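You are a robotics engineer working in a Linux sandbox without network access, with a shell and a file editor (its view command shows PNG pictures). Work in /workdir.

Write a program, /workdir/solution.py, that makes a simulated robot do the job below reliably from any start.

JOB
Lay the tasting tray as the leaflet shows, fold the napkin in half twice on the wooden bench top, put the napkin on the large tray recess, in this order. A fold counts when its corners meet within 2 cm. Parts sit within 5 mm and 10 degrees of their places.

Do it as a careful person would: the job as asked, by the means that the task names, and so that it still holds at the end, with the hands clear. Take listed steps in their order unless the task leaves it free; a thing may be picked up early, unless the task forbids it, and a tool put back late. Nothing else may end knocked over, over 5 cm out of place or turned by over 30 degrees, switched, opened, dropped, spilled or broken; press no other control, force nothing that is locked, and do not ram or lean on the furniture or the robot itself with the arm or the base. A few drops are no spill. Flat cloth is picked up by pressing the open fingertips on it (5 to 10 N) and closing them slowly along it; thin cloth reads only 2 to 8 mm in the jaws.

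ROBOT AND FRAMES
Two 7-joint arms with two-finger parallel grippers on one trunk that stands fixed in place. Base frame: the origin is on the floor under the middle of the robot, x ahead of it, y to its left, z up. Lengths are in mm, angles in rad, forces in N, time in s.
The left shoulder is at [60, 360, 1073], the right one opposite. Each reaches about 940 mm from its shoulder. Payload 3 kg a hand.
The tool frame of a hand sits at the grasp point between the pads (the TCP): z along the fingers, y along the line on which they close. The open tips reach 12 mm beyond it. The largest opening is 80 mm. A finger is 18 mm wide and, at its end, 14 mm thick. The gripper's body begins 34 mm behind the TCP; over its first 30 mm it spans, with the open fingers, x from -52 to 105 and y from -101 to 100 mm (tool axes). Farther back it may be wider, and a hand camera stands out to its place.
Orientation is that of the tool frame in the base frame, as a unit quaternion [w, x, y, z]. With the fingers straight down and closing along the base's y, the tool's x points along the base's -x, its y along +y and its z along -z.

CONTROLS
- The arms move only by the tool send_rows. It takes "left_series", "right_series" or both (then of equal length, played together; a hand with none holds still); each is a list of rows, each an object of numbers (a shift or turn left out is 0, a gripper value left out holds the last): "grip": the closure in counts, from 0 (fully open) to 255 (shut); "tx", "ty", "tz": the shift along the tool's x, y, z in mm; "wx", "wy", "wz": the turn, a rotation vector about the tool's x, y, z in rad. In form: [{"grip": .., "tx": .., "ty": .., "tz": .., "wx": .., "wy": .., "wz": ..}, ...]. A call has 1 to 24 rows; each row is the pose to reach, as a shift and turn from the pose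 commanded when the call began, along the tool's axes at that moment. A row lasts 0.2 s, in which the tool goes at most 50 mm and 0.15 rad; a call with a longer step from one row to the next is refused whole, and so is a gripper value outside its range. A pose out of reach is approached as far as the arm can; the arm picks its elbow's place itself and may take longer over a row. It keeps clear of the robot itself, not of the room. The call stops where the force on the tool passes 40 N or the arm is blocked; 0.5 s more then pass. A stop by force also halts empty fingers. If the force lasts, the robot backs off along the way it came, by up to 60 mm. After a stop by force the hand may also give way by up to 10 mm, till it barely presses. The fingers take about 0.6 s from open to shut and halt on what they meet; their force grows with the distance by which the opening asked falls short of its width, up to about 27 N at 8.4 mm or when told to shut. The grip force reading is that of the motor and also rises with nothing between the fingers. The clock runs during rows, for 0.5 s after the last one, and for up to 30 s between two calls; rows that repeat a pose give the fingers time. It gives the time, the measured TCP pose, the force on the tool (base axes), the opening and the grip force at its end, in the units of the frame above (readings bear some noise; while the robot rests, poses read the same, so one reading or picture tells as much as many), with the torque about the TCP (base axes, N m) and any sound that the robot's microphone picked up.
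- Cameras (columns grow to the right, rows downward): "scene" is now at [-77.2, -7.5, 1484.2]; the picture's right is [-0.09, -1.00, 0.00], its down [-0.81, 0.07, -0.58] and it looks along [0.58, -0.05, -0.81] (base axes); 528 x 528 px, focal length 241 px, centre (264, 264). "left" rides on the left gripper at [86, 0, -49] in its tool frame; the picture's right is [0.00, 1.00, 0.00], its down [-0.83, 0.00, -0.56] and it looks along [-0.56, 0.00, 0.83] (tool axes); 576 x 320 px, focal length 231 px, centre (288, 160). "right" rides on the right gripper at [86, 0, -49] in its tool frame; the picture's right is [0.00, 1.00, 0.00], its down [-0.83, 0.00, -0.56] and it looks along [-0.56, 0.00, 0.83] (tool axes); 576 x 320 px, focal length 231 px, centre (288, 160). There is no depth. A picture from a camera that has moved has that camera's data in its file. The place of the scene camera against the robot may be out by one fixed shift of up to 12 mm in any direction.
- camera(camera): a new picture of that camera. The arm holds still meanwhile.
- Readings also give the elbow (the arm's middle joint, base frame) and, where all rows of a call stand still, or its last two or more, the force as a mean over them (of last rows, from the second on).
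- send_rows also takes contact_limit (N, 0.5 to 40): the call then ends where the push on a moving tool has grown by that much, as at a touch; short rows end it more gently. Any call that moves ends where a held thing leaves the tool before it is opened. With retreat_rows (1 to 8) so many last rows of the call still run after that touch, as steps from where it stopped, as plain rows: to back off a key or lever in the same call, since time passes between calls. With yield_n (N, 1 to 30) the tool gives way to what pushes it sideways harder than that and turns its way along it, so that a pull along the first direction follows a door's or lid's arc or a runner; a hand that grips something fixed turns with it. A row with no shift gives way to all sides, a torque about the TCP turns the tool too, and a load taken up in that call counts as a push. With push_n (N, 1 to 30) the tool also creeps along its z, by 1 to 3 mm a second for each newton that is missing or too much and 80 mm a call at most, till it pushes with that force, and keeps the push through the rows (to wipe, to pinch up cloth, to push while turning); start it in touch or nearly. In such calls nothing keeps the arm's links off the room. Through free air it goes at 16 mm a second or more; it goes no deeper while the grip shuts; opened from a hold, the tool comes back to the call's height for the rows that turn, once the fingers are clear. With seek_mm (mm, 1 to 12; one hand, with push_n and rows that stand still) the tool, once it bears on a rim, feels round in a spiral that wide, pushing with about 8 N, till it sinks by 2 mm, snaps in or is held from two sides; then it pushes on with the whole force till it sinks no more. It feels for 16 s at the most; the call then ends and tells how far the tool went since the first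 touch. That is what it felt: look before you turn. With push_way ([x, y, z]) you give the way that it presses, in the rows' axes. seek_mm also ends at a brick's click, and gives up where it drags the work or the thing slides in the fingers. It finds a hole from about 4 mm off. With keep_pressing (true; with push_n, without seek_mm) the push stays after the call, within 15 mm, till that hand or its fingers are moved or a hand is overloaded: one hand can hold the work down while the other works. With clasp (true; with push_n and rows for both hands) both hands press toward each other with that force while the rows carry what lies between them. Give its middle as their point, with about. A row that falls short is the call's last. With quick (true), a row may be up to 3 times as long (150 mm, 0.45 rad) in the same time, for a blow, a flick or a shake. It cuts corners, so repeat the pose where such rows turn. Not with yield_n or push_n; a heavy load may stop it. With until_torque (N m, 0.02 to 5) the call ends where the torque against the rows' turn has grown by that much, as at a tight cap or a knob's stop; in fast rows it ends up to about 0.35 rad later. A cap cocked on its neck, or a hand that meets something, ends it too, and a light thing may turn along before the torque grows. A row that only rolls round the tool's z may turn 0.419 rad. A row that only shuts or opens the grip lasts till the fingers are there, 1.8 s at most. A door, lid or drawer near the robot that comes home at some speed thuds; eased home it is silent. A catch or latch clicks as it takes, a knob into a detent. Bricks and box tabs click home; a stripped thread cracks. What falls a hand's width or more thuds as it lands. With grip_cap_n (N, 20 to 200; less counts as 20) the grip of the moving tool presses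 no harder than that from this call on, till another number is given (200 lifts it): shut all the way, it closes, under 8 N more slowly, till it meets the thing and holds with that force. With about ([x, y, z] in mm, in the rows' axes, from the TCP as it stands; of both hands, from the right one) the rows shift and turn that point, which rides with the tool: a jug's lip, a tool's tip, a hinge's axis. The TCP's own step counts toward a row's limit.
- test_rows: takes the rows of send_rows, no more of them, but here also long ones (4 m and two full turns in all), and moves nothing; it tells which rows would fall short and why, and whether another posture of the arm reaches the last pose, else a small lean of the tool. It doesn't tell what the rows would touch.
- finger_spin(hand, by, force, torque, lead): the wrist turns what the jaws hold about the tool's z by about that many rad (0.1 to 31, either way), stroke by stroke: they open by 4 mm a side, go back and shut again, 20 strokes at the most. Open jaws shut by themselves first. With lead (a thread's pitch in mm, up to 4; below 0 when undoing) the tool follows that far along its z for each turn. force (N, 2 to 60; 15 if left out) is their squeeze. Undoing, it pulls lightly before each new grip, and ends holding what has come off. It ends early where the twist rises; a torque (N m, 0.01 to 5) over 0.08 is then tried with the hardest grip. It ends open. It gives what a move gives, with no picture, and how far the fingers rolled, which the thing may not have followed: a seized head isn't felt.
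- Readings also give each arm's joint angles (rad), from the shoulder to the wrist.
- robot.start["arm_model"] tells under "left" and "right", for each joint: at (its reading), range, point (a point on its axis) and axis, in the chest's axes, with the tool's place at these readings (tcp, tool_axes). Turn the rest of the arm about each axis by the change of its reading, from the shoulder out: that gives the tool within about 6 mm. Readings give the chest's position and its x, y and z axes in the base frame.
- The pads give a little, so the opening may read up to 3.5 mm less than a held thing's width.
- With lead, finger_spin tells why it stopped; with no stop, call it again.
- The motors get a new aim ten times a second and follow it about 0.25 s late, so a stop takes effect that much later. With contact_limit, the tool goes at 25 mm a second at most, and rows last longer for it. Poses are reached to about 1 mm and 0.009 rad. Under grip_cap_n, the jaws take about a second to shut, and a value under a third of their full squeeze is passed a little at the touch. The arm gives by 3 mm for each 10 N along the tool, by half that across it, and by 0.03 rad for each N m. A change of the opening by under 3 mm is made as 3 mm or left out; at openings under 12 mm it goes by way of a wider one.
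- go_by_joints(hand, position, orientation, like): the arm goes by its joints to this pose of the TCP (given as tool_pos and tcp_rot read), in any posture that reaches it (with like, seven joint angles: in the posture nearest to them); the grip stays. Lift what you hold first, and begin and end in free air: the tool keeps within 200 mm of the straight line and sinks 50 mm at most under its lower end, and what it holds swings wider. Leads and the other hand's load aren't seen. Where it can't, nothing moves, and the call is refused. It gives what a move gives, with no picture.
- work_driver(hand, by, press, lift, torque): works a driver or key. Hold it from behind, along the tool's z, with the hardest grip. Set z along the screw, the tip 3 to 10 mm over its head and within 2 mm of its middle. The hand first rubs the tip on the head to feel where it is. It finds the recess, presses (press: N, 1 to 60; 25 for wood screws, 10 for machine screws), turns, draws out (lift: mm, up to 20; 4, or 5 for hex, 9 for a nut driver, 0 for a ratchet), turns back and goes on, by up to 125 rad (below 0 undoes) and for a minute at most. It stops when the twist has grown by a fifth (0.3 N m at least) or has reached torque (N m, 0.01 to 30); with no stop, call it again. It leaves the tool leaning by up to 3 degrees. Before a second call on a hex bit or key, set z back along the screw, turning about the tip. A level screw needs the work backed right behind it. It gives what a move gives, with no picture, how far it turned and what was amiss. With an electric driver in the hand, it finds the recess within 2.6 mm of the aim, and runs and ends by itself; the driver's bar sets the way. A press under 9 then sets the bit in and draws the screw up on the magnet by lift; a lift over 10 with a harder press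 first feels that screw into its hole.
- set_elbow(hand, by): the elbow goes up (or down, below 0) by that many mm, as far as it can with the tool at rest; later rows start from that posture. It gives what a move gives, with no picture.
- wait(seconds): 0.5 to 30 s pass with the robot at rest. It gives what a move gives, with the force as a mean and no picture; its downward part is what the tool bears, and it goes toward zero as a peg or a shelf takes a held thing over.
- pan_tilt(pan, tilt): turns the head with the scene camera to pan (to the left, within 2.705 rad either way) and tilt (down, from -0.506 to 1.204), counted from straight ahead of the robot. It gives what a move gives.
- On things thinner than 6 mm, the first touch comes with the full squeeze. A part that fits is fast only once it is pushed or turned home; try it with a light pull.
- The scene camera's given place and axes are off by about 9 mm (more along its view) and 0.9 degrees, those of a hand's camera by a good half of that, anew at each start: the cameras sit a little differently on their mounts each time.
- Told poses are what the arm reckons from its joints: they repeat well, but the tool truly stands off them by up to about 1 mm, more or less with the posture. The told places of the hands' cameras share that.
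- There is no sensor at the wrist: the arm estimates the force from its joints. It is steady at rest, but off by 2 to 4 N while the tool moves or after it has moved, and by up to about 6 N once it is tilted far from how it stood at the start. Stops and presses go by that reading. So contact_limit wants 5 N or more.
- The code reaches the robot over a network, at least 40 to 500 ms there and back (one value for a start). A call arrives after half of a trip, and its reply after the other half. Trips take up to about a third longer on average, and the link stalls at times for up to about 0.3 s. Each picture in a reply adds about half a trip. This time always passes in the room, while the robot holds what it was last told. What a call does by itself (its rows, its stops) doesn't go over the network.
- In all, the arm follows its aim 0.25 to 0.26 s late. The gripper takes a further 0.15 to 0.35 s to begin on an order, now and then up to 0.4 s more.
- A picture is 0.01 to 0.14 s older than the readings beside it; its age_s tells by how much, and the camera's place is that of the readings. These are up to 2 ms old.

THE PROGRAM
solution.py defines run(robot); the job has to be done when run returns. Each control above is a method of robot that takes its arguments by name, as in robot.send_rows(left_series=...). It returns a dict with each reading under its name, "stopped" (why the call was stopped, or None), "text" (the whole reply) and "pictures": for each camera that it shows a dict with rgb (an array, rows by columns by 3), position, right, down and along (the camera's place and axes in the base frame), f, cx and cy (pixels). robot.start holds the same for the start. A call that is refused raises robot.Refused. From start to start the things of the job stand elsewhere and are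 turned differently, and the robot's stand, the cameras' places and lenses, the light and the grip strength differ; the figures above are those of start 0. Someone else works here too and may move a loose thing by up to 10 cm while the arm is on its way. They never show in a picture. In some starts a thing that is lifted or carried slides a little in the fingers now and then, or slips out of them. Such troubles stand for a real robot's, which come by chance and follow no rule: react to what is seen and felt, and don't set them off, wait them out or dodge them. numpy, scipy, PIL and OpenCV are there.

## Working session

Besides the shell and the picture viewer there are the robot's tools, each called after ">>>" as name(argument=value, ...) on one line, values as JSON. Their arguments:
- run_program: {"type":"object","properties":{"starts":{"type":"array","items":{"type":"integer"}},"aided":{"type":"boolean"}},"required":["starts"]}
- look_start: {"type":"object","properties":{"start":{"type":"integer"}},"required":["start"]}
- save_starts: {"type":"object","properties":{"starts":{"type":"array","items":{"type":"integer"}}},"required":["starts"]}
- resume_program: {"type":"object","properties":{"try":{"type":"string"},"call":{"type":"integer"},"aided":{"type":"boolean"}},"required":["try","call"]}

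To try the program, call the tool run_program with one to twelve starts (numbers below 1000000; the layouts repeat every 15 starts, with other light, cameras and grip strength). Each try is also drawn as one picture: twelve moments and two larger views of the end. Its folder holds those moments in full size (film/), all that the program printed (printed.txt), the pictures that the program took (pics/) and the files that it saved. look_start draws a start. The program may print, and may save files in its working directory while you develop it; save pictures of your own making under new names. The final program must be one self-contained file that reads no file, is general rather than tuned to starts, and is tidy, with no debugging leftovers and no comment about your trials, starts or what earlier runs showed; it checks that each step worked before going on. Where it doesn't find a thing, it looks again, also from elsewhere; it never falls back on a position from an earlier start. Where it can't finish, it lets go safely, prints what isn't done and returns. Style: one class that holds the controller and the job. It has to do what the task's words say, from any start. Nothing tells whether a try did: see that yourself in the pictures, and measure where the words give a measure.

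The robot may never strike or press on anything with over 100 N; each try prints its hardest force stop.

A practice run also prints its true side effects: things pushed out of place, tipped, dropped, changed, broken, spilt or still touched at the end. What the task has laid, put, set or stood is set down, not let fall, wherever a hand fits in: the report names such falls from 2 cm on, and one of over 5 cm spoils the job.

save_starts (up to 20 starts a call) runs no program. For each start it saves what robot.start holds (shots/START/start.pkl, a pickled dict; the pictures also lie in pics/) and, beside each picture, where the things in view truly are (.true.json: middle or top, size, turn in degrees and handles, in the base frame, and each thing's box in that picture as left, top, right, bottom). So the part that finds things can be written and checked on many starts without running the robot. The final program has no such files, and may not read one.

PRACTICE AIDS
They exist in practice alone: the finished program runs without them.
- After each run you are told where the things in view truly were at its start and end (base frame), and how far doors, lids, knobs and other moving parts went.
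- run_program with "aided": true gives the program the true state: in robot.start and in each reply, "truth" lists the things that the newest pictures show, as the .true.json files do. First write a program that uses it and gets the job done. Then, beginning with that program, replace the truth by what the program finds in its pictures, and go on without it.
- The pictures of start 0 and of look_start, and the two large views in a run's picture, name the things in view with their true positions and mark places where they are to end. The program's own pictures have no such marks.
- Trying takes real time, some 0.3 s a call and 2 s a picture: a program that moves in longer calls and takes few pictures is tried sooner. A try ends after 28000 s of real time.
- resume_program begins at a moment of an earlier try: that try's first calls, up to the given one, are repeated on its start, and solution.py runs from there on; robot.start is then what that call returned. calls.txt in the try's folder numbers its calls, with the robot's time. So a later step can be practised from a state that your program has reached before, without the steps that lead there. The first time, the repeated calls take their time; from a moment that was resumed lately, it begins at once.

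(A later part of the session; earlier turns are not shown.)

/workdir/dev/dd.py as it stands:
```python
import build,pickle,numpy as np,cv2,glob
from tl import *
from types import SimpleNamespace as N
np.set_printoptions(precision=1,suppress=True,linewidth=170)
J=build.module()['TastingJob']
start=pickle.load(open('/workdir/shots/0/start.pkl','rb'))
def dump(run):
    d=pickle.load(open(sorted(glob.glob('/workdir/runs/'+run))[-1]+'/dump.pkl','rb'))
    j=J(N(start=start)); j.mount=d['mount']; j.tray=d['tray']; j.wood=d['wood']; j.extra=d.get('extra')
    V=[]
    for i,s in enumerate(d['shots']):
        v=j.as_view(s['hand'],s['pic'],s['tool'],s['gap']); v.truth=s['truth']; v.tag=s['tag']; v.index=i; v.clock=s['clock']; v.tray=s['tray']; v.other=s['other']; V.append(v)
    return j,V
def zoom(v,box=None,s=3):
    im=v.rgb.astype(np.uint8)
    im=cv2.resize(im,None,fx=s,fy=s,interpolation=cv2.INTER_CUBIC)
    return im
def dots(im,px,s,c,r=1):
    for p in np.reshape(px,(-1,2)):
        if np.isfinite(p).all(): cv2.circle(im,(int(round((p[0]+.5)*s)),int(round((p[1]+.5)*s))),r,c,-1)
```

```bash
cd /workdir/dev; cat p5_lay.py
```

```text
    # ------------------------------------------------------------------ looking round

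    def calibrate(self):
        """Finds the tray and measures on it how the two hand cameras sit on their mounts."""
        self.take_turn("right")
        hollows = list(self.HOLLOWS)
        found = []
        for camera in ((630, -220, 1070), (600, -60, 1070), (640, -400, 1070), (560, -220, 1120)):
            rot = self.facing(0, -15)
            if self.travel("right", np.array(camera) - rot @ self.CAMERA_IN_TOOL, rot):
                view = self.shoot("right")
                found += [(*self.search_tray(view, height), view) for height in (720, 750, 780)]
                if max(match for _, match, _ in found) > 0.62:
                    break
        tray, match, view = max(found, key=lambda entry: entry[1], default=(None, 0, None))
        if match < 0.45:
            raise self.Trouble("the tray is not in sight")
        views = [view]
        tray, _ = self.fit_tray(views, tray, hollows, "right", (8, 4))
        for spot, distance, yaw, pitch in (((-50, -90), 210, 0, -15), ((-20, -90), 200, 80, 0),
                                           ((-20, -90), 190, 0, 5), ((-20, -90), 200, -80, 0)):
            view = self.look_at("right", self.from_tray((*spot, 0), tray), distance, yaw, pitch, (0, 10, 20))
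            if view is not None:
                views.append(view)
                tray, _ = self.fit_tray(views, tray, hollows, "right", (10, 5, 3))
        tray, share = self.fit_tray(views, tray, hollows, "right", (4, 2), pads=True)
        if share < 0.7:
            raise self.Trouble("the tray could not be measured")
        self.tray = tray
        self.learn_wood(views[0])
        self.take_turn("left")
        others = []
        for spot, distance, yaw, pitch in (((-60, 330), 340, 0, -15), ((-30, 150), 290, -30, 12),
                                           ((-40, 170), 230, -70, 10)):
            view = self.look_at("left", self.from_tray((*spot, 0)), distance, yaw, pitch, (0, 8, 16, 24))
            if view is not None:
                others.append(view)
                self.fit_tray(views + others, tray, hollows, "left", (10, 6, 3))
        if not others:
            raise self.Trouble("the left hand cannot look at the tray")
        self.fit_tray(views + others, tray, hollows, "left", (4, 2), pads=True)
        self.learn_wood(others[0])
        for view in views + others:
            view.clear = self.clear_of_fingers(view)
        return [views[0], others[0]]

    def free_hollows(self):
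        return [name for name in self.HOLLOWS if name not in self.laid]

    def move_tray(self, tray):
        """Enters a new place of the tray, which takes along what has been laid on it."""
        tray = np.r_[tray[:2], self.tray[2], tray[3]]
        for part in self.laid.values():
            part.place = self.from_tray(self.to_tray(part.place), tray)
            part.rot = self.turn("z", tray[3] - self.tray[3]) @ part.rot
        self.tray = tray

    def track_tray(self, view):
        """Updates the tray's pose from a picture; tells whether the tray is about where it was."""
        tray, share = self.fit_tray([view], self.tray, self.free_hollows(), reaches=(7, 3, 2))
        if share > 0.6 and np.linalg.norm(tray[:2] - self.tray[:2]) < 12 and abs(tray[3] - self.tray[3]) < 3:
            self.move_tray(tray)
            return True
        return False

    def refind_tray(self):
        """Looks for the tray afresh, in case it has been moved."""
        for distance, pitch in ((330, -12), (300, 0)):
            view = self.look_at("right", self.from_tray((-40, -20, 0)), distance, 0, pitch, (0, 10, 20))
            if view is None:
                continue
            if self.track_tray(view):
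                return
            tray, match = self.search_tray(view, self.tray[2])
            tray, share = self.fit_tray([view], tray, self.free_hollows(), reaches=(8, 4, 2))
            if match > 0.4 and share > 0.6:
                self.move_tray(tray)
                return
        raise self.Trouble("the tray is not in sight")

    def nearer_hand(self, point):
        return "left" if point[1] > 20 else "right"

    def note_parts(self, view):
        """Enters the loose cakes and forks that a picture shows."""
        for name in self.CAKES:
            cake = None if name in self.laid else self.find_cake(view, name)
            if cake is not None and (name not in self.loose or cake.support > self.loose[name].support
                                     or np.linalg.norm(cake.place - self.loose[name].place) > 20):
                self.loose[name] = cake
        slots = [slot for slot in ("inner fork", "outer fork") if slot not in self.laid]
        forks = [fork for fork in self.find_forks(view) if not self.is_laid(fork)]
        known = [self.loose[slot] for slot in slots if slot in self.loose]
        forks += [old for old in known if all(np.linalg.norm(old.place - new.place) > 15 for new in forks)]
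        self.loose.update(zip(slots, forks))

    def is_laid(self, part):
        return any(np.linalg.norm(part.place - other.place) < 12 for other in self.laid.values())

    def search_for(self, slot):
        """Looks over the bench, from one place after another, until the part for this slot is found."""
        last = self.loose.pop(slot, None)
        spots = [self.from_tray((x, y, 0)) for x, y in ((-150, 380), (-150, 150), (-150, -120), (-20, 380),
                                                        (-20, -60), (-150, 520), (-220, 250), (-220, -120))]
        if last is not None:
            spots = [last.place] + sorted(spots, key=lambda spot: np.linalg.norm(spot - last.place))
        elif slot != "card":
            spots.sort(key=lambda spot: abs(spot[1] - self.tray[1] + (100 if "fork" in slot else -150)))
        for spot in spots:
            hand = self.nearer_hand(spot)
            self.take_turn(hand)
            spot = np.r_[spot[:2], self.bench + 20]
            view = self.look_at(hand, spot, 270, 0, 10 if slot == "card" else -12, (0, 10, 20))
            if view is None:
                continue
            if slot == "card":
                card = self.find_card(view, spot, 190)
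                self.loose.update({slot: card} if card is not None else {})
            else:
                self.note_parts(view)
            if slot in self.loose:
                return
        raise self.Trouble(f"the {slot} is not in sight")

    def spot_part(self, view, part):
        """The same part in a new picture, wherever near its last place it now is, or None."""
        if part.kind == "cake":
            return self.find_cake(view, part.name, part.place)
        if part.kind == "card":
            return self.find_card(view, part.place)
        forks = [fork for fork in self.find_forks(view) if not self.is_laid(fork)]
        fork = min(forks, key=lambda fork: np.linalg.norm(fork.place - part.place), default=None)
        if fork is not None and not fork.sure and fork.rot[:, 0] @ part.rot[:, 0] < -0.8:
            fork.rot = fork.rot @ self.turn("z", 180)
        return fork

    LYING_SLACK = {"cake": np.array([8, 8, 5, 7, 7, 20.0]), "fork": np.array([8, 8, 4, 0.3, 4, 20.0]),
                   "card": np.array([8, 8, 3, 0.5, 0.5, 20.0])}

    def inspect(self, slot):
        """Measures a loose part from close by, from two sides."""
        for _ in range(3):
            if slot not in self.loose:
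                self.search_for(slot)
            part = self.loose[slot]
            hand = self.nearer_hand(part.place)
            self.take_turn(hand)
            if part.kind == "card":
                angles = [(self.heading(part.rot[:, 0]) + yaw, 5) for yaw in (-25, 25, 0)]
            else:
                angles = ((-45, -8), (45, -8), (-100, -5), (100, -5), (0, -25))
            sightings = []
            for count, (yaw, pitch) in enumerate(angles):
                view = self.look_at(hand, part.place, 182, yaw, pitch, (0, 12, 24))
                seen = None if view is None else self.spot_part(view, part)
                if seen is not None:
                    sightings = (sightings if np.linalg.norm(seen.place - part.place) < 12 else []) + [(seen, view)]
                    part = self.loose[slot] = max(sightings, key=lambda sighting: sighting[0].support)[0]
                if sum(seen.support > 0.65 for seen, _ in sightings) >= 2 or (count >= 2 and not sightings):
                    break
            views = [view for _, view in sorted(sightings, key=lambda sighting: -sighting[0].support)]
            if len(views) >= 2:
                self.loose[slot] = self.fit_part(part, views[:2], self.LYING_SLACK[part.kind], frame=part.rot)
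                return self.loose[slot]
            if not views:
                self.search_for(slot)
        if slot in self.loose and views:
            return self.loose[slot]
        raise self.Trouble(f"the {slot} could not be measured")

    # ------------------------------------------------------------------ planning a grasp

    def surface_points(self, part):
        half = np.array(self.SHAPES[part.kind][0]) - (0.7 if part.kind == "cake" else 0)
        axes = [np.linspace(-h, h, 2 + int(h / 2.5)) for h in half]
        return part.place + np.array(list(itertools.product(*axes))) @ part.rot.T

    def obstacles(self, without=None, rim=True):
        """Points on all that a hand must keep clear of: the other parts, the leaflet and the tray's rim."""
        parts = [part for slot, part in {**self.loose, **self.laid}.items() if slot != without]
        fixed = [(135 + 0.55 * z, y, z) for z in range(0, 260, 20) for y in range(-150, 451, 20)]
        if rim:
            fixed += [(x, y, 5.0) for x in (-106, 106) for y in range(-210, 211, 6)]
            fixed += [(x, y, 5.0) for y in (-209, 209) for x in range(-108, 109, 6)]
        return np.concatenate([self.from_tray(fixed)] + [self.surface_points(part) for part in parts])

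    def holds(self, part):
        """The ways to hold a part, as (cost, TCP in the part's frame, tool orientation in the part's frame)."""
        if part.kind == "cake":
            options = [(0.25 * z, (0, 0, 6 + z), yaw, pitch) for z in (0, 4, 8, 12) for yaw in (0, 90, 180, 270)
                       for pitch in (0, 8, 16, 24, -8, -16, -24)]
        elif part.kind == "fork":
            options = [(0.05 * abs(x - 26) + yaw / 90, (x, 0, 9.5), yaw, pitch) for x in (33, 29, 27.5, 26, 24.5, 23, 16, 8, 0)
                       for yaw in (0, 180) for pitch in (0, 8, -8)]
        else:
            options = [(0.2 * z, (0, 0, 10 + z), yaw, pitch) for z in (0, 6, 12) for yaw in (90, -90)
                       for pitch in (0, 8, 16, 24, -8, -16, -24)]
        return [(cost + abs(pitch) / 8, np.array(spot, float), self.facing(yaw, pitch)) for cost, spot, yaw, pitch in options]

    @staticmethod
    def tool_for(place, rot, hold):
        """The tool's pose when a part that is held so has this pose."""
        return place + rot @ hold[0], rot @ hold[1]

    WIDTH = {"cake": 41.5, "fork": 11.5, "card": 1.2}
    RELEASE_GAP = {"cake": 48.0, "fork": 16.0, "card": 14.0}
    # The room kept under a carried part, and the height of the plate that it may have to pass.
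    HEADROOM = {"cake": 22.0, "fork": 15.0, "card": 7.0}
    PLATE = 6.5

    def seat(self, slot):
        """The pose of a part that sits in its hollow."""
        kind = "cake" if slot in self.CAKES else slot.split()[-1]
        x, y = self.HOLLOWS[slot][:2]
        part = self.new_part("fork" if kind == "fork" else slot,
                             self.from_tray((x - (27 if kind == "fork" else 0), y, self.STANCE[kind])), self.tray[3])
        return part

    def leaning_card(self, lean, shift):
        """The card's pose when it leans toward the robot on the near edge of its foot, at the slot's near wall."""
        x, y, half, _ = self.HOLLOWS["card"]
        pivot = (x - half + 0.4 + self.TRAY_DEPTH * np.tan(np.radians(lean)) + shift, y, 0.0)
        rot = self.turn("z", self.tray[3]) @ self.turn("y", -lean)
        return self.from_tray(pivot) + rot @ np.array([4.3, 0, self.STANCE["card"]]), rot

    def goals(self, slot, relay):
        """Where a part may be put down, as (cost, place, orientation, lean): its seat, or else
        a spot in the large recess that both hands reach."""
        seat = self.seat(slot)
        if relay:
            spots = ((0, 102),) if seat.kind == "fork" else ((-70, 60), (-70, 100), (-70, 140))
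            return [(abs(yaw) / 60 + y / 15, self.from_tray((x, y, self.STANCE[seat.kind])), self.turn("z", yaw), 0)
                    for x, y in spots for yaw in (range(-180, 180, 30) if seat.kind != "card" else (0, 25, -25))]
        if seat.kind == "card":
            return [((lean - 17) / 4, seat.place, seat.rot, lean) for lean in (17, 21, 25)]
        return [(0.0, seat.place, seat.rot @ self.turn("z", yaw), 0)
                for yaw in ((0, 90, 180, 270) if seat.kind == "cake" else (0,))]

    def reaches(self, hand, place, rot, lift):
        """The joint angles at a pose, if the hand can also rise from there; else None."""
        angles = self.posture(hand, place, rot)
        if angles is None or self.posture(hand, place + lift * self.UP, rot, angles) is None:
            return None
        return angles

    def plan_move(self, slot, hand, relay):
        """The best way for a hand to pick a part up and put it down, or None."""
        part = self.loose[slot]
        tilted = part.kind != "card" and part.rot[2, 2] < np.cos(np.radians(4.5))
        rot = part.rot if tilted else self.turn("z", self.heading(part.rot[:, 0]))
        others, beside_goal = self.obstacles(slot), self.obstacles(slot, rim=False)
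        width = self.WIDTH[part.kind]
        stands = [(0.0, part.place, rot, (5, 8, 14, 22))]
        if part.kind == "card":
            # Far out, the fingers can only come at a slant; they then tip the card onto the near edge of its foot.
            heel, tipped = np.array([4.3, 0, self.STANCE["card"]]), rot @ self.turn("y", -17)
            stands.append((12.0, part.place + (tipped - rot) @ heel, tipped, (46,)))
        options = []
        for (effort, middle, rot, extras), (cost, *hold) in itertools.product(stands, self.holds(part)):
            place, frame = self.tool_for(middle, rot, hold)
            if place[2] - self.hand_depth(frame, boxes=slice(0, 2)) < self.bench + 12:
                continue
            rooms = {width + extra: min(self.clearance(place, frame, width + extra, others), 6) for extra in extras}
            gap = max(rooms, key=lambda gap: rooms[gap] + gap / 6 if rooms[gap] > 0 else -gap)
            room = rooms[gap]
            cost += effort + 0.5 * (6 - room) + (10 if room < 0 else 0) + (3 if gap < width + 6 else 0)
            for extra, there, turned, lean in self.goals(slot, relay):
                end, end_frame = self.tool_for(there, turned, hold)
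                end_frame = self.turn(turned[:, 1], -lean) @ end_frame
< truncated lines 270-328 >
...     here, frame = self.pose(hand)
        plan.hold = (plan.hold[0] + plan.hold[1] @ (frame.T @ (here - place) * [1, 0, 1]), plan.hold[1])
        return True

    def held_part(self, hand, part, hold):
        """A part with the pose that it has if it is still held so."""
        place, frame = self.pose(hand)
        rot = frame @ hold[1].T
        return Record(**{**vars(part), "place": place - rot @ hold[0], "rot": rot})

    def relief(self, without):
        """A function that gives the height of what stands at or close beside points, apart from one part."""
        cell, low = 2.0, np.array([-420.0, -480.0])
        cells = self.grid(low, (200, 800), cell, 0.0)[..., :2]
        heights = np.where((np.abs(cells) < self.TRAY_HALF).all(-1), self.TRAY_DEPTH, self.PLATE - self.TRAY_BASE)

        def indices(points):
            found = ((self.to_tray(points)[..., :2] - low) / cell).round().astype(int)
            return tuple(np.moveaxis(np.clip(found, 0, np.array(heights.shape) - 1), -1, 0))

        points = self.obstacles(without, rim=False)
        np.maximum.at(heights, indices(points), points[:, 2] - self.tray[2])
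        heights = cv2.dilate(heights, cv2.getStructuringElement(cv2.MORPH_ELLIPSE, (9, 9))) + self.tray[2]
        return lambda points: heights[indices(points)]

    def underside(self, part, hold):
        """Points under the hand and under the part that it holds (tool frame), and the room that each needs."""
        hand = [(x, y, high[2]) for low, high in self.hand_boxes(self.WIDTH[part.kind])
                for x in np.linspace(low[0], high[0], 2 + int((high[0] - low[0]) / 12))
                for y in np.linspace(low[1], high[1], 2 + int((high[1] - low[1]) / 12))]
        shape = (self.surface_points(part) - part.place) @ part.rot
        shape = np.unique(shape[:, :2].round(), axis=0)
        if part.kind == "fork":
            shape = np.r_[shape[::2], shape[::2] + [54, 0]]
        held = (np.c_[shape, np.full(len(shape), -self.STANCE[part.kind])] - hold[0]) @ hold[1]
        return np.r_[hand, held], np.r_[np.full(len(hand), 3.0), np.full(len(held), self.HEADROOM[part.kind])]

    def turning(self, hand, place, rot):
        """Orientations from the hand's present one to another, the way round that the wrist allows."""
        frame, wrist = self.pose(hand)[1], self.posture(hand, place, rot)
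        change = self.heading(rot[:, 1]) - self.heading(frame[:, 1])
        expected = 0.0 if wrist is None else np.degrees(self.joints(hand)[6] - wrist[6])
        change = expected + self.wrap(change - expected)
        rest = Rotation.from_matrix((self.turn("z", change) @ frame).T @ rot).as_rotvec()
        return [self.turn("z", t * change) @ frame @ cv2.Rodrigues(t * rest)[0]
                for t in np.linspace(0, 1, 2 + int(abs(change) / 12))]

    def route(self, slot, hand, hold, place, rot):
        """The lowest way for a held part to a pose of the tool: to a spot with room to turn, then in from one side."""
        part, (here, frame) = self.loose[slot], self.pose(hand)
        relief, (points, room) = self.relief(slot), self.underside(part, hold)
        upright = self.turn("z", self.heading((rot @ hold[1].T)[:, 0])) @ hold[1]
        turns = self.turning(hand, place, rot if part.kind != "card" else upright)

        def leg(start, end, rots):
            spots = np.linspace(start, end, max(len(rots), 2 + int(np.linalg.norm((end - start)[:2]) / 10)))
            rots = np.array([rots[int(t)] for t in np.linspace(0.5, len(rots) - 0.5, len(spots))])
            offsets = np.einsum("kij,nj->kni", rots, points)
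            needs = (relief(spots[:, None] + offsets) + room - offsets[..., 2]).max(1)
            return [(np.r_[spot[:2], need], rot) for spot, need, rot in zip(spots, needs, rots)]

        def within_reach(way):
            return all(self.posture(hand, *way[k]) is not None for k in {0, len(way) // 2, -1})

        goal, lean = self.to_tray(place), Rotation.from_matrix(turns[-1].T @ rot).as_rotvec()
        leaning = [turns[-1] @ cv2.Rodrigues(t * lean)[0] for t in np.linspace(0, 1, 6)]
        pivots = [here] + [self.from_tray((x, y, 0)) for x in (-215, -165, -45, 0)
                           for y in (goal[1], goal[1] - 75, 60, 110, self.to_tray(here)[1])]
        outs = [leg(here, pivot, turns[:1]) + spin for pivot in pivots if within_reach(spin := leg(pivot, pivot, turns))]
        ways = [leg(here, place, turns + leaning)]
        for shift in ((0, 0, 0), (-60, 0, 0), (-150, 0, 0), (0, -70, 0), (0, 80, 0), (0, 125, 0), (-20, 125, 0)):
            entry = self.from_tray(goal + shift)
            for before, after in [(leaning, leaning[-1:])] + [(leaning[:1], leaning)] * (part.kind == "card"):
                last = leg(entry, place, after)
                if within_reach(last):
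                    ways += [out + leg(out[-1][0], entry, before) + last for out in outs]

        def cost(way):
            heights = np.array([spot[2] for spot, _ in way]) - self.bench - hold[0][2] - self.STANCE[part.kind]
            slants = [1 - (turned @ hold[1].T)[2, 2] for _, turned in way]
            return heights.max() + np.sum(heights + 10) / 120 + 6 * np.sum(slants)

        return min(ways, key=cost)

    def carry(self, slot, hand, hold, place, rot):
        """Carries a held part to a pose of the tool, close over what is under it so that it cannot fall far."""
        part, (here, frame) = self.loose[slot], self.pose(hand)
        way = self.route(slot, hand, hold, place, rot)
        heights = ndimage.maximum_filter1d([spot[2] for spot, _ in way[:-1]] + [max(place[2], way[-1][0][2])], 5)
        if part.kind == "card":
            # A card that has slid down in the fingers must still clear each later edge.
            heights = np.maximum.accumulate(heights) + np.linspace(0, 8, len(way))
        poses = [(np.r_[spot[:2], height], turned) for (spot, turned), height in zip(way, heights)]
        poses = [((here + poses[0][0]) / 2, frame)] + poses[:-1:2] + poses[-1:]
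        for first in range(0, len(poses), 10):
            if not self.follow({hand: poses[first:first + 10]}, step=30) or not self.holding(hand, part):
                raise self.Trouble(f"the {part.name} did not get to its place in the fingers")

    def fork_hold(self, view, part, hold):
        """How a fork lies in the fingers by the hand's own picture, as it may have slid along them."""
        place, frame = view.tool
        held = self.held_part(view.hand, part, hold)
        fits = [self.fit_part(Record(**{**vars(held), "place": held.place + shift * held.rot[:, 0]}), [view],
                              np.array([8, 0.3, 0.5, 0.2, 1, 0.3]), (4, 2), held.rot) for shift in range(-36, 37, 9)]
        fit = max(fits, key=lambda fit: self.overlap(view, fit))
        slide = (fit.place - held.place) @ held.rot[:, 0]
        return hold if abs(slide) < 3 or fit.support < 0.5 else (hold[0] - [slide, 0, 0], hold[1])

    def overlap(self, view, part):
        """How well a part's shape covers the pixels of its colour."""
        mask = np.zeros(view.clear.shape, np.float32)
        pixels = self.project(view, part.place + self.hull_points(part.kind) @ part.rot.T)
        cv2.fillConvexPoly(mask, cv2.convexHull(np.round(pixels).astype(np.int32)), 1.0)
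        return float(np.sum(mask * view.clear * (self.likeness(view, part.name) - 0.4)))

    def put_down(self, slot, hand, plan, relay):
        """Carries a held part to its goal, sets it down there and lets go."""
        part = self.loose[slot]
        turned = self.turn("z", self.tray[3]).T @ plan.goal[1]
        hover = self.HEADROOM[part.kind] + (5 if part.kind != "card" else 25)

        def target(lift):
            if plan.lean:
                place, rot = self.leaning_card(plan.lean, 2.5)
            else:
                place = plan.goal[0] if relay else self.seat(slot).place
                rot = self.turn("z", self.tray[3]) @ turned
            return self.tool_for(place + lift * rot[:, 2], rot, plan.hold)

        self.carry(slot, hand, plan.hold, *target(hover))
        for _ in range(3):
            view = self.shoot(hand)
            if not self.holding(hand, part):
                raise self.Trouble(f"the {part.name} slipped out of the fingers")
            self.track_tray(view)
            if part.kind == "fork":
                plan.hold = self.fork_hold(view, part, plan.hold)
            if not relay and self.clearance(*target(0), self.WIDTH[part.kind], self.obstacles(slot, rim=False)) < -2:
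                return self.put_aside(slot, hand, plan)
            self.settle(hand, *target(hover), within=0.4)
            self.line(hand, *target(1.0 if part.kind == "fork" else -0.5), step=1.3, contact_limit=7)
            here, frame = self.pose(hand)
            upright = self.held_part(hand, part, plan.hold).rot[:, 2]
            early = (here - target(0)[0]) @ upright - (3.0 if plan.lean else 0.0)
            if early < 5.5 or part.kind == "fork":
                break
            # It touched down too soon: it has slid out along the fingers.
            plan.hold = (plan.hold[0] + (early + 1) * plan.hold[1][:, 2] / plan.hold[1][2, 2], plan.hold[1])
            hover = 9
            self.line(hand, here + hover * upright, frame, step=4)
        if plan.lean:
            # The foot's far edge rests on the slot's far rim: drawn back to the near wall, it drops in.
            here = here + self.turn("z", self.tray[3]) @ [-4.0, 0, 0.3]
            self.line(hand, here, frame, step=0.8)
            self.line(hand, here - 4.5 * upright, frame, step=0.6, contact_limit=7)
        self.set_gap(hand, self.RELEASE_GAP[part.kind])
        here, frame = self.pose(hand)
        self.loose[slot] = self.held_part(hand, part, plan.hold)
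        if plan.lean:
            self.loose[slot] = self.seat(slot)
            here = self.tool_for(self.seat(slot).place, self.seat(slot).rot, plan.hold)[0]
            self.line(hand, here, frame, step=3)
        self.line(hand, here + 35 * self.UP, frame, step=8)
        self.line(hand, here + 60 * self.UP, frame)
        return not relay

    def put_aside(self, slot, hand, plan):
        """Sets a part that cannot be seated as it is held down in the large recess, to be taken afresh."""
        part = self.seat(slot)
        plan.goal, plan.lean = (self.from_tray((-35, 60, self.STANCE[part.kind])), plan.goal[1]), 0
        return self.put_down(slot, hand, plan, True)

    def look_at_seat(self, place, pitch, distance):
        views = [self.look_at("right", place, distance, yaw, pitch, (0, 12, 24)) for yaw in (-25, 25)]
        views = [view for view in views if view is not None]
        if not views or not self.track_tray(views[-1]):
            self.refind_tray()
        return views

    def measure_seated(self, slot, views):
        """A part fitted to the pictures at its hollow, and whether it sits in it."""
        seat = self.seat(slot)
        slack = np.array([8, 8, 2, 8, 8, 10.0]) if seat.kind != "fork" else np.array([8, 8, 3, 1, 6, 10.0])
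        part = self.fit_part(seat, views, slack, (6, 3, 2, 2))
        top = self.SHAPES[seat.kind][0][2] * (part.rot[:, 2] - self.UP) * (seat.kind == "cake")
        off = (part.place + top - seat.place) @ seat.rot
        askew = np.degrees(Rotation.from_matrix(seat.rot.T @ part.rot).magnitude())
        seen = part.support > 0.45 or (part.kind == "cake" and part.pearls == len(views) > 0)
        return part, bool(seen and np.abs(off[:2]).max() < 3.1 and abs(off[2]) < 2.5 and askew < 5.5)

    def check_seated(self, slot):
        """Looks whether a part sits in its hollow, and enters it as laid or loose."""
        self.laid[slot] = self.seat(slot)
        views = self.look_at_seat(self.seat(slot).place, *((12, 190) if slot == "card" else (-5, 170)))
        part, sits = self.measure_seated(slot, views)
        del self.laid[slot]
        self.loose.pop(slot, None)
        (self.laid if sits else self.loose)[slot] = part
        return sits

    def check_tray(self):
        """Looks over all that has been laid, and lays again what no longer sits in its hollow."""
        self.take_turn("right")
        views = self.look_at_seat(self.from_tray((-10, -110, 20)), 5, 235)
        for slot in list(self.laid):
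            if not self.measure_seated(slot, views)[1] and not self.check_seated(slot):
                self.lay(slot)

    def let_go(self, hand):
        """Sets down whatever the hand still holds, opens it and lifts it clear."""
        here, frame = self.pose(hand)
        if self.state[hand + "_grasp_force"] > 5 and self.gap(hand) > 0.5:
            self.line(hand, np.r_[here[:2], self.bench + self.hand_depth(frame) + 1], frame, step=5, contact_limit=7)
        self.set_gap(hand, min(self.gap(hand) + 14, 80))
        here, frame = self.pose(hand)
        self.line(hand, np.r_[here[:2], max(here[2], self.bench + 130)], frame, step=20)
        self.set_gap(hand, 80)

    def lay(self, slot):
        """Brings one part into its hollow, by way of the large recess where one grasp will not do."""
        for _ in range(7):
            self.inspect(slot)
            options = [(self.plan_move(slot, "right", False), "right", False)]
            if options[0][0] is None or options[0][0].tight:
                options += [(self.plan_move(slot, hand, True), hand, True) for hand in self.HANDS]
            options = [option for option in options if option[0] is not None]
            if not options:
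                raise self.Trouble(f"the {slot} is out of reach")
            plan, hand, relay = min(options, key=lambda option: (option[0].tight, option[2], option[0].cost))
            if not self.pick(slot, hand, plan):
                continue
            try:
                if self.put_down(slot, hand, plan, relay) and self.check_seated(slot):
                    return
            except self.Trouble:
                self.loose[slot] = self.held_part(hand, self.loose[slot], plan.hold)
                self.let_go(hand)
                self.take_turn("right")
                self.refind_tray()
        raise self.Trouble(f"the {slot} does not sit in its place")

    def lay_tray(self, views):
        """The leaflet's steps: the four cakes, the card, the two forks."""
        for view in views:
            self.note_parts(view)
        for slot in self.CAKES + ("card",):
            if slot not in self.loose:
                self.search_for(slot)
        while cakes := [name for name in self.CAKES if name not in self.laid]:
            plans = {name: self.plan_move(name, "right", False) for name in cakes if name in self.loose}
            # Those at the back go first, as they are not to be carried over the others.
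            self.lay(min(cakes, key=lambda name: (plans[name].cost if plans.get(name) else 20) - self.HOLLOWS[name][0] / 12))
        for slot in ("card", "inner fork", "outer fork"):
            self.lay(slot)
        self.check_tray()
```

```bash
cd /workdir/dev; cat e_ul.py e_f2.py; cat nl.sh; cat e_6.py; cat build.py; cat mr.py
```

```text
def st(j, tag, hand='left'):
    j.snap(tag); C = j.own(); p = j.pose(hand)[0]
    D = np.linalg.norm(C[:, None] - C, axis=-1)[np.triu_indices(4, 1)]
    j.log('MARK', tag, 'tcp', j.lane_xy(p[:2] - j.lane.origin), round(p[2] - 740), 'gap', j.gap(hand), j.corner_list(), D.round() if D.max() < 120 else '')

def touch(j, hand, limit=6):
    p, R = j.pose(hand); z = j.bench + j.hand_depth(R, j.gap(hand), slice(2, None))
    j.line(hand, np.r_[p[:2], z + 10], R, step=10)
    j.line(hand, np.r_[p[:2], z - 6], R, step=1.6, contact_limit=limit)

def unpinch(j, hand, gap, force=6):
    touch(j, hand)
    rows = [{}] * 3 + [{"grip": j.counts(g)} for g in np.linspace(8, gap, int(gap / 6))] + [{}] * 2
    j.call("send_rows", **{hand + "_series": rows}, push_n=force)
    j.line(hand, j.pose(hand)[0] + 50 * j.UP, step=12)

def begin(robot):
    j = resumed(robot)
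    j.lane = Record(origin=j.more['lane'], yaw=j.LANE_YAW); j.brink = Record(origin=j.more['brink'], yaw=0.0)
    return j

def stacks(j):
    C = j.own()[:, :2]; order = np.argsort(C @ j.level(55)); r, l = C[order[:2]].mean(0), C[order[2:]].mean(0)
    yaw = j.heading(l - r) - 90
    return l, r, yaw, j.level(yaw), j.level(yaw + 90)


def st(j, tag, hand='left'):
    j.snap(tag); C = j.own(); p = j.pose(hand)[0]
    D = np.linalg.norm(C[:, None] - C, axis=-1)[np.triu_indices(4, 1)]
    j.log('MARK', tag, 'tcp', j.lane_xy(p[:2] - j.lane.origin), round(p[2] - 740), 'gap', j.gap(hand), j.corner_list(), D.round() if D.max() < 120 else '')

def touch(j, hand, limit=6):
    p, R = j.pose(hand); z = j.bench + j.hand_depth(R, j.gap(hand), slice(2, None))
    j.line(hand, np.r_[p[:2], z + 10], R, step=10)
    j.line(hand, np.r_[p[:2], z - 6], R, step=1.6, contact_limit=limit)

def unpinch(j, hand, gap, force=6):
    touch(j, hand)
    rows = [{}] * 3 + [{"grip": j.counts(g)} for g in np.linspace(8, gap, int(gap / 6))] + [{}] * 2
    j.call("send_rows", **{hand + "_series": rows}, push_n=force)
    j.line(hand, j.pose(hand)[0] + 50 * j.UP, step=12)

def begin(robot):
    j = resumed(robot)
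    j.lane = Record(origin=j.more['lane'], yaw=j.LANE_YAW); j.brink = Record(origin=j.more['brink'], yaw=0.0)
    return j

def stacks(j):
    C = j.own()[:, :2]; order = np.argsort(C @ j.level(55)); r, l = C[order[:2]].mean(0), C[order[2:]].mean(0)
    yaw = j.heading(l - r) - 90
    return l, r, yaw, j.level(yaw), j.level(yaw + 90)

def shove(j, hand, point, yaw, goal, goal_yaw, force=5):
    place, rot = j.pinching_pose(hand, point, (yaw,), 80)
    j.set_gap(hand, 80); j.travel(hand, place + 40 * j.UP, rot); touch(j, hand, 5)
    z = j.pose(hand)[0][2]
    j.follow({hand: [(np.r_[goal, z], j.facing(goal_yaw))]}, step=8, swing=0.05, push_n=force)
    j.line(hand, j.pose(hand)[0] + 60 * j.UP, step=12)

def side(j, at, yaw):
    j.look_at('right', at, 300, yaw, 35, (0, 10, 20))

def run(robot):
    j = begin(robot)
    j.lane = Record(origin=np.zeros(2), yaw=0.0); j.LANE_YAW = 0.0
    try:
        st(j, 'begin')
        l, r, yaw, A, B = stacks(j)
        TL = j.from_tray((0, 212.5, 0))[1]; th = 8
        end = np.array([551 - 30, TL + 165])
        shove(j, 'left', r + 76 * A + 100 * B, yaw, end + 100 * j.level(th), th - 90); st(j, 'shoved')
        j.look_at('left', j.over_bench([680, TL + 180], 0), 330, 0, -15)
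        st(j, 'seen')
        l, r, yaw, A, B = stacks(j); th = yaw + 90
        th = 8 + 1; B = j.level(th); A = j.level(th - 90); mid = l + 76 * A - 305 * B; j.log('mid', mid)
        R = lambda roll: j.facing(th - 90, 0, roll)
        j.log('z', R(90)[:, 2], B)
        tcp = j.over_bench(mid + (551 - 19 - mid[0]) * B, -4)
        j.set_gap('left', 70)
        j.log('go', j.jump('left', tcp + np.r_[-90 * B, 120], R(60)), j.joints('left'))
        j.follow({'left': [(tcp + np.r_[-60 * B, 0], R(75))]})
        j.line('left', tcp, R(75), step=4, contact_limit=6); j.shoot('left')
        j.set_gap('left', 0, rows=5); st(j, 'gripped'); j.shoot('left'); j.log(j.joints('left'))
        P = lambda s, h, roll: (j.over_bench(mid + s * B, h), R(roll))
        j.follow({'left': [P(20, 35, 55), P(50, 65, 30), P(100, 85, 0)]}, step=10); st(j, 'up'); j.shoot('left'); side(j, P(100, 40, 0)[0], 90)
        j.follow({'left': [P(200, 70, -15), P(260, 45, -10), P(283, 22, 0)]}, step=10); st(j, 'over'); j.shoot('left'); side(j, P(240, 20, 0)[0], 60)
        j.set_gap('left', 70, rows=4); j.line('left', j.pose('left')[0] + 50 * j.UP, step=12); st(j, 'released'); j.shoot('left')
        j.park('right')
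        j.look_at('left', j.over_bench([740, TL + 180], 0), 300, 0, -15); st(j, 'end')
    except Exception:
        j.log(traceback.format_exc())
    j.dump()
# nl.sh RUNPREFIX [regex]: the napkin part of the logs, short
for d in $(ls -d /workdir/runs/$1* | sort -V); do echo "== $(basename $d)"; if grep -q LAID $d/log.txt; then sed -n '/LAID/,$p' $d/log.txt; else grep -q inspect $d/log.txt && tail -2 $d/log.txt || cat $d/log.txt; fi | grep -E "${2:-pinch |hangs|NOTE|MARK|Trouble|Error|SHORT|STOP}" | grep -v "shot.*pinch" | grep -v "^  *raise" | sed 's/, /,/g; s/  */ /g; s/\[ /[/g; s/array//g' | cut -c1-${3:-120}; done


def run(robot):
    j = Cl(robot)
    try:
        j.lay_tray(j.calibrate())
        j.log('LAID')
        j.do_napkin()
        j.final()
    except Exception:
        j.log(traceback.format_exc())
    j.dump()
import sys,glob,os
# build.py [experiment file]  -> /workdir/solution.py
here=os.path.dirname(os.path.abspath(__file__))
def source():
    return ''.join(open(f).read() for f in sorted(glob.glob(here+'/p[0-9]*_*.py')))
def module():
    g={}; exec(compile(source(),'job','exec'),g); return g
if __name__=='__main__':
    s=source().rstrip('\n')+'\n'
    tail=''.join(open(f).read() for f in sys.argv[1:]) if len(sys.argv)>1 else '\n\ndef run(robot):\n    TastingJob(robot).work()\n'
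    open('/workdir/solution.py','w').write(s+tail)
    compile(s+tail,'solution','exec')
# mr.py MARKER e_x.py RUN... : dev build for resume_program at the (last) log line of each RUN that holds MARKER (RUN@call gives the call)
import sys,pickle,base64,glob,build,os,re
S=[]
for run in sys.argv[3:]:
    run,*at=run.split('@')
    d='/workdir/runs/'+run
    D=pickle.load(open(d+'/dump.pkl','rb')); D.pop('shots'); D.pop('extra',None)
    calls=[(int(l.split()[0]),float(l.split()[1]),l.split()[3]) for l in open(d+'/calls.txt') if l[0].isdigit()]
    if at: c=[x for x in calls if x[0]==int(at[0])][0]
    else:
        t=float([l for l in open(d+'/log.txt') if re.search(sys.argv[1],l)][-1].split()[0])
        c=[x for x in calls if x[1]<t+0.9][-1]
    S.append((c[1],D)); print(run,c)
src=build.source().rstrip('\n')+'\n'+open('e_log.py').read()+open('e_cloth.py').read()+'''
import base64
def resumed(robot, cls=None):
    S = pickle.loads(base64.b64decode(%r))
    D = min(S, key=lambda s: abs(s[0] - robot.start['clock']))[1]
    robot.start.setdefault('arm_model', D['model'])
    j = (cls or Cl)(robot)
    j.mount, j.tray, j.wood, j.laid = D['mount'], D['tray'], D['wood'], D['laid']
    j.more = dict(D.get('more', {}))
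    for k, v in j.more.items(): setattr(j, k, v)
    return j
'''%base64.b64encode(pickle.dumps(S)).decode()+open(sys.argv[2]).read()
open('/workdir/solution.py','w').write(src); compile(src,'s','exec')
```

```bash
cd /workdir/dev; sed -n 268,330p p5_lay.py; cat pv.py rv.py f2v.py; ls ../runs | tail -30 | tr '\n' ' '
```

```text
                end, end_frame = self.tool_for(there, turned, hold)
                end_frame = self.turn(turned[:, 1], -lean) @ end_frame
                if part.kind == "cake" and not relay:
                    extra += abs(self.heading(-end_frame[:, 0])) / 60
                if part.kind == "fork" and not relay:
                    extra += max(3 - self.clearance(end, end_frame, self.RELEASE_GAP["fork"], beside_goal), 0)
                options.append(Record(cost=cost + extra, hold=hold, pick=(place, frame), gap=gap, tight=room < 0,
                                      goal=(there, turned), lean=lean, end=(end, end_frame)))
        postures = {}

        def posture(pose, lift):
            key = np.round(np.r_[pose[0], pose[1].ravel()], 2).tobytes()
            if key not in postures:
                postures[key] = self.reaches(hand, *pose, lift)
            return postures[key]

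        for plan in sorted((plan for plan in options if plan.cost < 35), key=lambda plan: plan.cost):
            first = posture(plan.pick, 70)
            if first is None or self.clearance(*plan.end, self.RELEASE_GAP[part.kind], beside_goal) < -0.5:
                continue
            last = posture(plan.end, 45)
            if last is not None and abs(last[6] - first[6]) < 3.9:
                return plan
        return None

    # ------------------------------------------------------------------ picking and placing

    def holding(self, hand, part):
        return abs(self.gap(hand) - self.WIDTH[part.kind] + 1) < 4.5 and self.state[hand + "_grasp_force"] > 5

    def between_fingers(self, rot):
        """The steepest way up that runs between the fingers."""
        return self.unit(self.UP - rot[2, 1] * rot[:, 1])

    def pick(self, slot, hand, plan):
        """Takes hold of a part; tells whether it was still there and is now in the fingers."""
        part = self.loose[slot]
        place, rot = plan.pick
        up = self.between_fingers(rot)
        self.take_turn(hand)
        self.set_gap(hand, 80)
        if not self.travel(hand, place + 70 * up, rot):
            return False
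        view = self.shoot(hand)
        if part.kind != "card":
            seen = self.fit_part(part, [view], self.LYING_SLACK[part.kind] * [1, 1, 0.1, 0.1, 0.1, 1], (4, 2))
            if (seen.support < 0.4 and not seen.pearls) or np.linalg.norm(seen.place - part.place) > 3.5:
                return False
            place = place + (seen.place - part.place) / 2
        self.follow({hand: [(place + 50 * up, rot, plan.gap), (place + 45 * up, rot, plan.gap)]})
        self.settle(hand, place + 45 * up, rot)
        if not self.line(hand, place, rot, step=2.5, contact_limit=8) and self.pose(hand)[0][2] > place[2] + 4.5:
            self.line(hand, place + 70 * up, rot)
            return False
        self.set_gap(hand, 0, grip_cap_n=20)
        self.call("wait", seconds=0.5)
        if not self.holding(hand, part):
            self.set_gap(hand, plan.gap)
            self.line(hand, place + 70 * up, rot)
            return False
        here, frame = self.pose(hand)
        plan.hold = (plan.hold[0] + plan.hold[1] @ (frame.T @ (here - place) * [1, 0, 1]), plan.hold[1])
        return True
import sys
from dd import *
# pv.py cols scale RUN:time:hand ... : the picture nearest to a time (hand l, r, or s for the scene crop)
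import hs
ims=[];lab=[];C={}; s=float(sys.argv[2])
for a in sys.argv[3:]:
    run,t,h=a.split(':'); run=run if 'start' in run else run.replace('_','_start')
    if run not in C: C[run]=dump(run)
    j,V=C[run]
    if h=='s':
        e=min(j.extra,key=lambda e:abs(e[1]-float(t))); ims.append(hs.crop(e[2],e[3],int(320*s))); lab.append(a); continue
    v=min((v for v in V if v.hand[0]==h),key=lambda v:abs(v.clock-float(t)))
    im=np.clip(zoom(v,s=s)*(200/np.percentile(v.rgb[...,0],85)),0,255).astype(np.uint8)
    for tt in v.truth:
        if tt['name']=='napkin':
            for k,p in enumerate(j.project(v,np.array(tt['own_corners'],float))):
                q=tuple(int(x) for x in np.clip((p+.5)*s,-999,9999)); cv2.circle(im,q,3,(255,0,0),1); cv2.putText(im,str(k),(q[0]+3,q[1]-3),0,0.5,(255,255,0))
    ims.append(im); lab.append('%s t%.0f %s'%(run[4:],v.clock,v.tag[:14]))
sheet(ims,int(sys.argv[1]),'/tmp/a.png',lab,1)
import sys
from dd import *
# rv.py RUN cols scale idx...: raw pictures with true corners
j,V=dump(sys.argv[1]); s=float(sys.argv[3]); ims=[];lab=[]
if len(sys.argv)==4:
    print([(v.index,int(v.clock),v.hand[0],v.tag.split('/')[0][:8]) for v in V if 'napkin' in v.tag or 'corner' in v.tag or 'pinch' in v.tag or 'lowest' in v.tag or 'fold' in v.tag]); sys.exit()
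for i in sys.argv[4:]:
    v=V[int(i)]; im=np.clip(zoom(v,s=s)*(200/np.percentile(v.rgb[...,0],85)),0,255).astype(np.uint8)
    for t in v.truth:
        if t['name']=='napkin':
            for k,p in enumerate(j.project(v,np.array(t['own_corners'],float))):
                q=tuple(int(x) for x in np.clip((p+.5)*s,-999,9999)); cv2.circle(im,q,3,(255,0,0),1); cv2.putText(im,str(k),(q[0]+3,q[1]-3),0,0.5,(255,255,0))
    ims.append(im); lab.append('%d t%.0f %s'%(v.index,v.clock,v.tag[:20]))
sheet(ims,int(sys.argv[2]),'/tmp/a.png',lab,1)
import sys,glob,re
from sv import *
# f2v.py RUNPREFIX scale: survey pictures at which a fold was judged, zoomed on the napkin
ims=[];lab=[]
for d in sorted(glob.glob('/workdir/runs/'+sys.argv[1]+'*'),key=lambda s:int(s.split('start')[-1].split('_')[0])):
    name=d.split('/')[-1]; T=[int(l.split()[0]) for l in open(d+'/log.txt') if 'MARK folded' in l]
    if not T: continue
    j,V=dump(name)
    for t in T:
        v=min(V,key=lambda v:abs(v.clock-t)); o=j.napkin_outline(v); c=o.points.mean(0)
        ims.append(top(j,v,float(sys.argv[2]),(c[0]-170,c[0]+170,c[1]-180,c[1]+180))); lab.append('%s t%d'%(name[9:],t))
sheet(ims,4,'/tmp/a.png',lab,1)
026_start3 026_start5 026_start7 026_start9 027_start1 027_start11 027_start14 027_start2 027_start4 027_start5 027_start7 027_start9 028_start14 029_start14 030_start14 031_start14 032_start0 032_start1 032_start11 032_start12 032_start14 032_start3 032_start4 032_start5 032_start7 032_start8 033_start14 034_start14 035_start14 036_start14 
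```

View /workdir/start0/pics/000_scene.png

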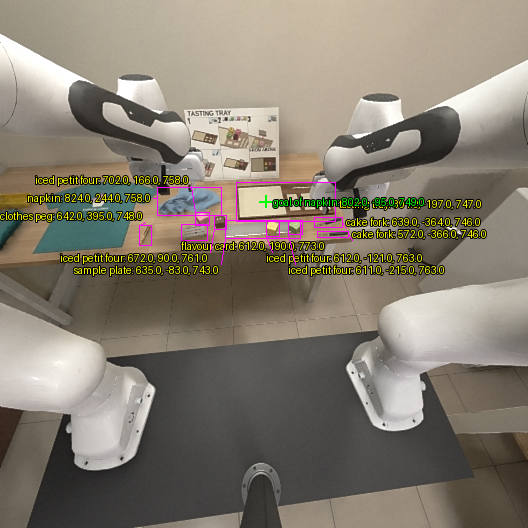

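```bash
cd /workdir/dev; cat sv.py dd.py hs.py | head -80; python3 f2v.py 032 0.8; cat ../runs/036_start14/log.txt | cut -c1-200
```

```text
import sys,glob
from dd import *
# sv.py RUNPREFIX cols scale tag... : top views (ortho) with true corners, of the pictures whose tag holds one of the words
def top(j,v,s=1.0,box=None):
    x0,x1,y0,y1=box or (530,950,j.tray[1]+170,j.tray[1]+650)
    xs=x1-(np.arange(int((x1-x0)*s))+.5)/s; ys=y1-(np.arange(int((y1-y0)*s))+.5)/s
    X=np.stack(np.broadcast_arrays(xs[:,None],ys[None,:],j.bench+2),-1)
    im=j.sample(v.rgb,j.project(v,X)); im=np.clip(im*(200/np.percentile(v.rgb[...,0],85)),0,255).astype(np.uint8)
    P=lambda p:(int((y1-p[1])*s),int((x1-p[0])*s))
    for t in v.truth:
        if t['name']=='napkin':
            for k,c in enumerate(t['own_corners']):
                col=(255,0,0) if c[2]<760 else (255,255,0)
                cv2.circle(im,P(c),3,col,1); cv2.putText(im,'%d'%k,P(np.array(c)+[3,-3,0]),0,0.45,col)
    return im
if __name__=='__main__':
    ims=[];lab=[]
    for d in sorted(glob.glob('/workdir/runs/'+sys.argv[1]+'*'),key=lambda s:int(s.split('start')[-1].split('_')[0])):
        name=d.split('/')[-1]; j,V=dump(name)
        for v in V:
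            if any(k in v.tag or k==str(v.index) for k in sys.argv[4:]):
                ims.append(top(j,v,float(sys.argv[3]))); lab.append('%s %d t%.0f %s %s'%(name[9:],v.index,v.clock,v.hand[0],v.tag[:18]))
    sheet(ims,int(sys.argv[2]),'/tmp/a.png',lab,1); print(len(ims))
import build,pickle,numpy as np,cv2,glob
from tl import *
from types import SimpleNamespace as N
np.set_printoptions(precision=1,suppress=True,linewidth=170)
J=build.module()['TastingJob']
start=pickle.load(open('/workdir/shots/0/start.pkl','rb'))
def dump(run):
    d=pickle.load(open(sorted(glob.glob('/workdir/runs/'+run))[-1]+'/dump.pkl','rb'))
    j=J(N(start=start)); j.mount=d['mount']; j.tray=d['tray']; j.wood=d['wood']; j.extra=d.get('extra')
    V=[]
    for i,s in enumerate(d['shots']):
        v=j.as_view(s['hand'],s['pic'],s['tool'],s['gap']); v.truth=s['truth']; v.tag=s['tag']; v.index=i; v.clock=s['clock']; v.tray=s['tray']; v.other=s['other']; V.append(v)
    return j,V
def zoom(v,box=None,s=3):
    im=v.rgb.astype(np.uint8)
    im=cv2.resize(im,None,fx=s,fy=s,interpolation=cv2.INTER_CUBIC)
    return im
def dots(im,px,s,c,r=1):
    for p in np.reshape(px,(-1,2)):
        if np.isfinite(p).all(): cv2.circle(im,(int(round((p[0]+.5)*s)),int(round((p[1]+.5)*s))),r,c,-1)
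import sys,glob,pickle
from dd import *
# hs.py RUN cols size [i j ...]: crops of the scene pictures taken while the napkin hangs
def crop(pic,truth,size):
    pos=np.array(pic['position']); A=np.array([pic[k] for k in('right','down','along')])
    pr=lambda p:(lambda l:np.array([pic['cx'],pic['cy']])+pic['f']*l[...,:2]/l[...,2:])((np.array(p,float)-pos)@A.T)
    t=[t for t in truth if t['name']=='napkin']
    if not t: return np.zeros((size,size,3),np.uint8)
    C=pr(t[0]['own_corners']); c=(C.max(0)+C.min(0))/2; h=70; s=size/(2*h)
    M=np.array([[s,0,size/2-s*c[0]],[0,s,size/2-s*c[1]]])
    im=cv2.warpAffine(np.asarray(pic['rgb'])[...,:3].astype(np.uint8),M,(size,size),flags=cv2.INTER_CUBIC)
    for k,p in enumerate(C): 
        q=tuple(int(v) for v in (p-c)*s+size/2); cv2.circle(im,q,2,(255,0,0),-1); cv2.putText(im,str(k),(q[0]+3,q[1]-3),0,0.45,(255,255,0))
    return im
if __name__=='__main__':
    ims=[];lab=[]
    for name in sys.argv[1].split(','):
        D=pickle.load(open('/workdir/runs/%s/dump.pkl'%name,'rb'))
        for i,(tag,clock,pic,truth) in enumerate(D['extra']):
            if len(sys.argv)<=4 or str(i) in sys.argv[4:]: ims.append(crop(pic,truth,int(sys.argv[3]))); lab.append('%s %d t%.0f'%(name[9:],i,clock))
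    sheet(ims,int(sys.argv[2]),'/tmp/a.png',lab,1); print(len(ims))
444 MARK begin tcp [722. 217.] 290 gap 80.1 [[592, 108, 1], [597, 111, 2], [777, 352, 1], [787, 352, 1]] 
458 MARK shoved tcp [619. 177.] 71 gap 80.1 [[534, 238, -35], [516, 237, -11], [812, 287, 1], [819, 280, 1]] 
462 MARK seen tcp [644. 178.] 243 gap 80.1 [[534, 238, -35], [516, 237, -11], [812, 287, 1], [819, 280, 1]] 
462 mid [526.1 160.7]
462 z [ 1.   0.2 -0. ] [1.  0.2]
467 go True [ 0.4  0.1  0.3  2.7 -2.1  0.9  1.2]
476 MARK gripped tcp [531. 162.] -4 gap 2.1 [[515, 227, -38], [517, 230, -32], [801, 282, 1], [808, 273, 1]] 
476 [ 0.5  0.7  0.2  2.4 -2.4  1.4  1.5]
480 MARK up tcp [625. 177.] 85 gap 2.1 [[567, 208, 58], [572, 219, 61], [801, 283, 1], [808, 273, 1]] 
489 MARK over tcp [806. 204.] 22 gap 2.1 [[781, 269, 34], [809, 291, 16], [815, 286, 4], [818, 276, 1]] [40. 48. 50. 14. 23. 11.]
500 MARK released tcp [806. 204.] 72 gap 70.2 [[813, 283, 14], [808, 294, 6], [817, 285, 1], [818, 276, 1]] [14. 14. 16. 14. 21.  9.]
508 MARK end tcp [713. 179.] 214 gap 70.2 [[813, 283, 14], [808, 294, 6], [817, 285, 1], [818, 276, 1]] [14. 14. 16. 14. 21.  9.]
```

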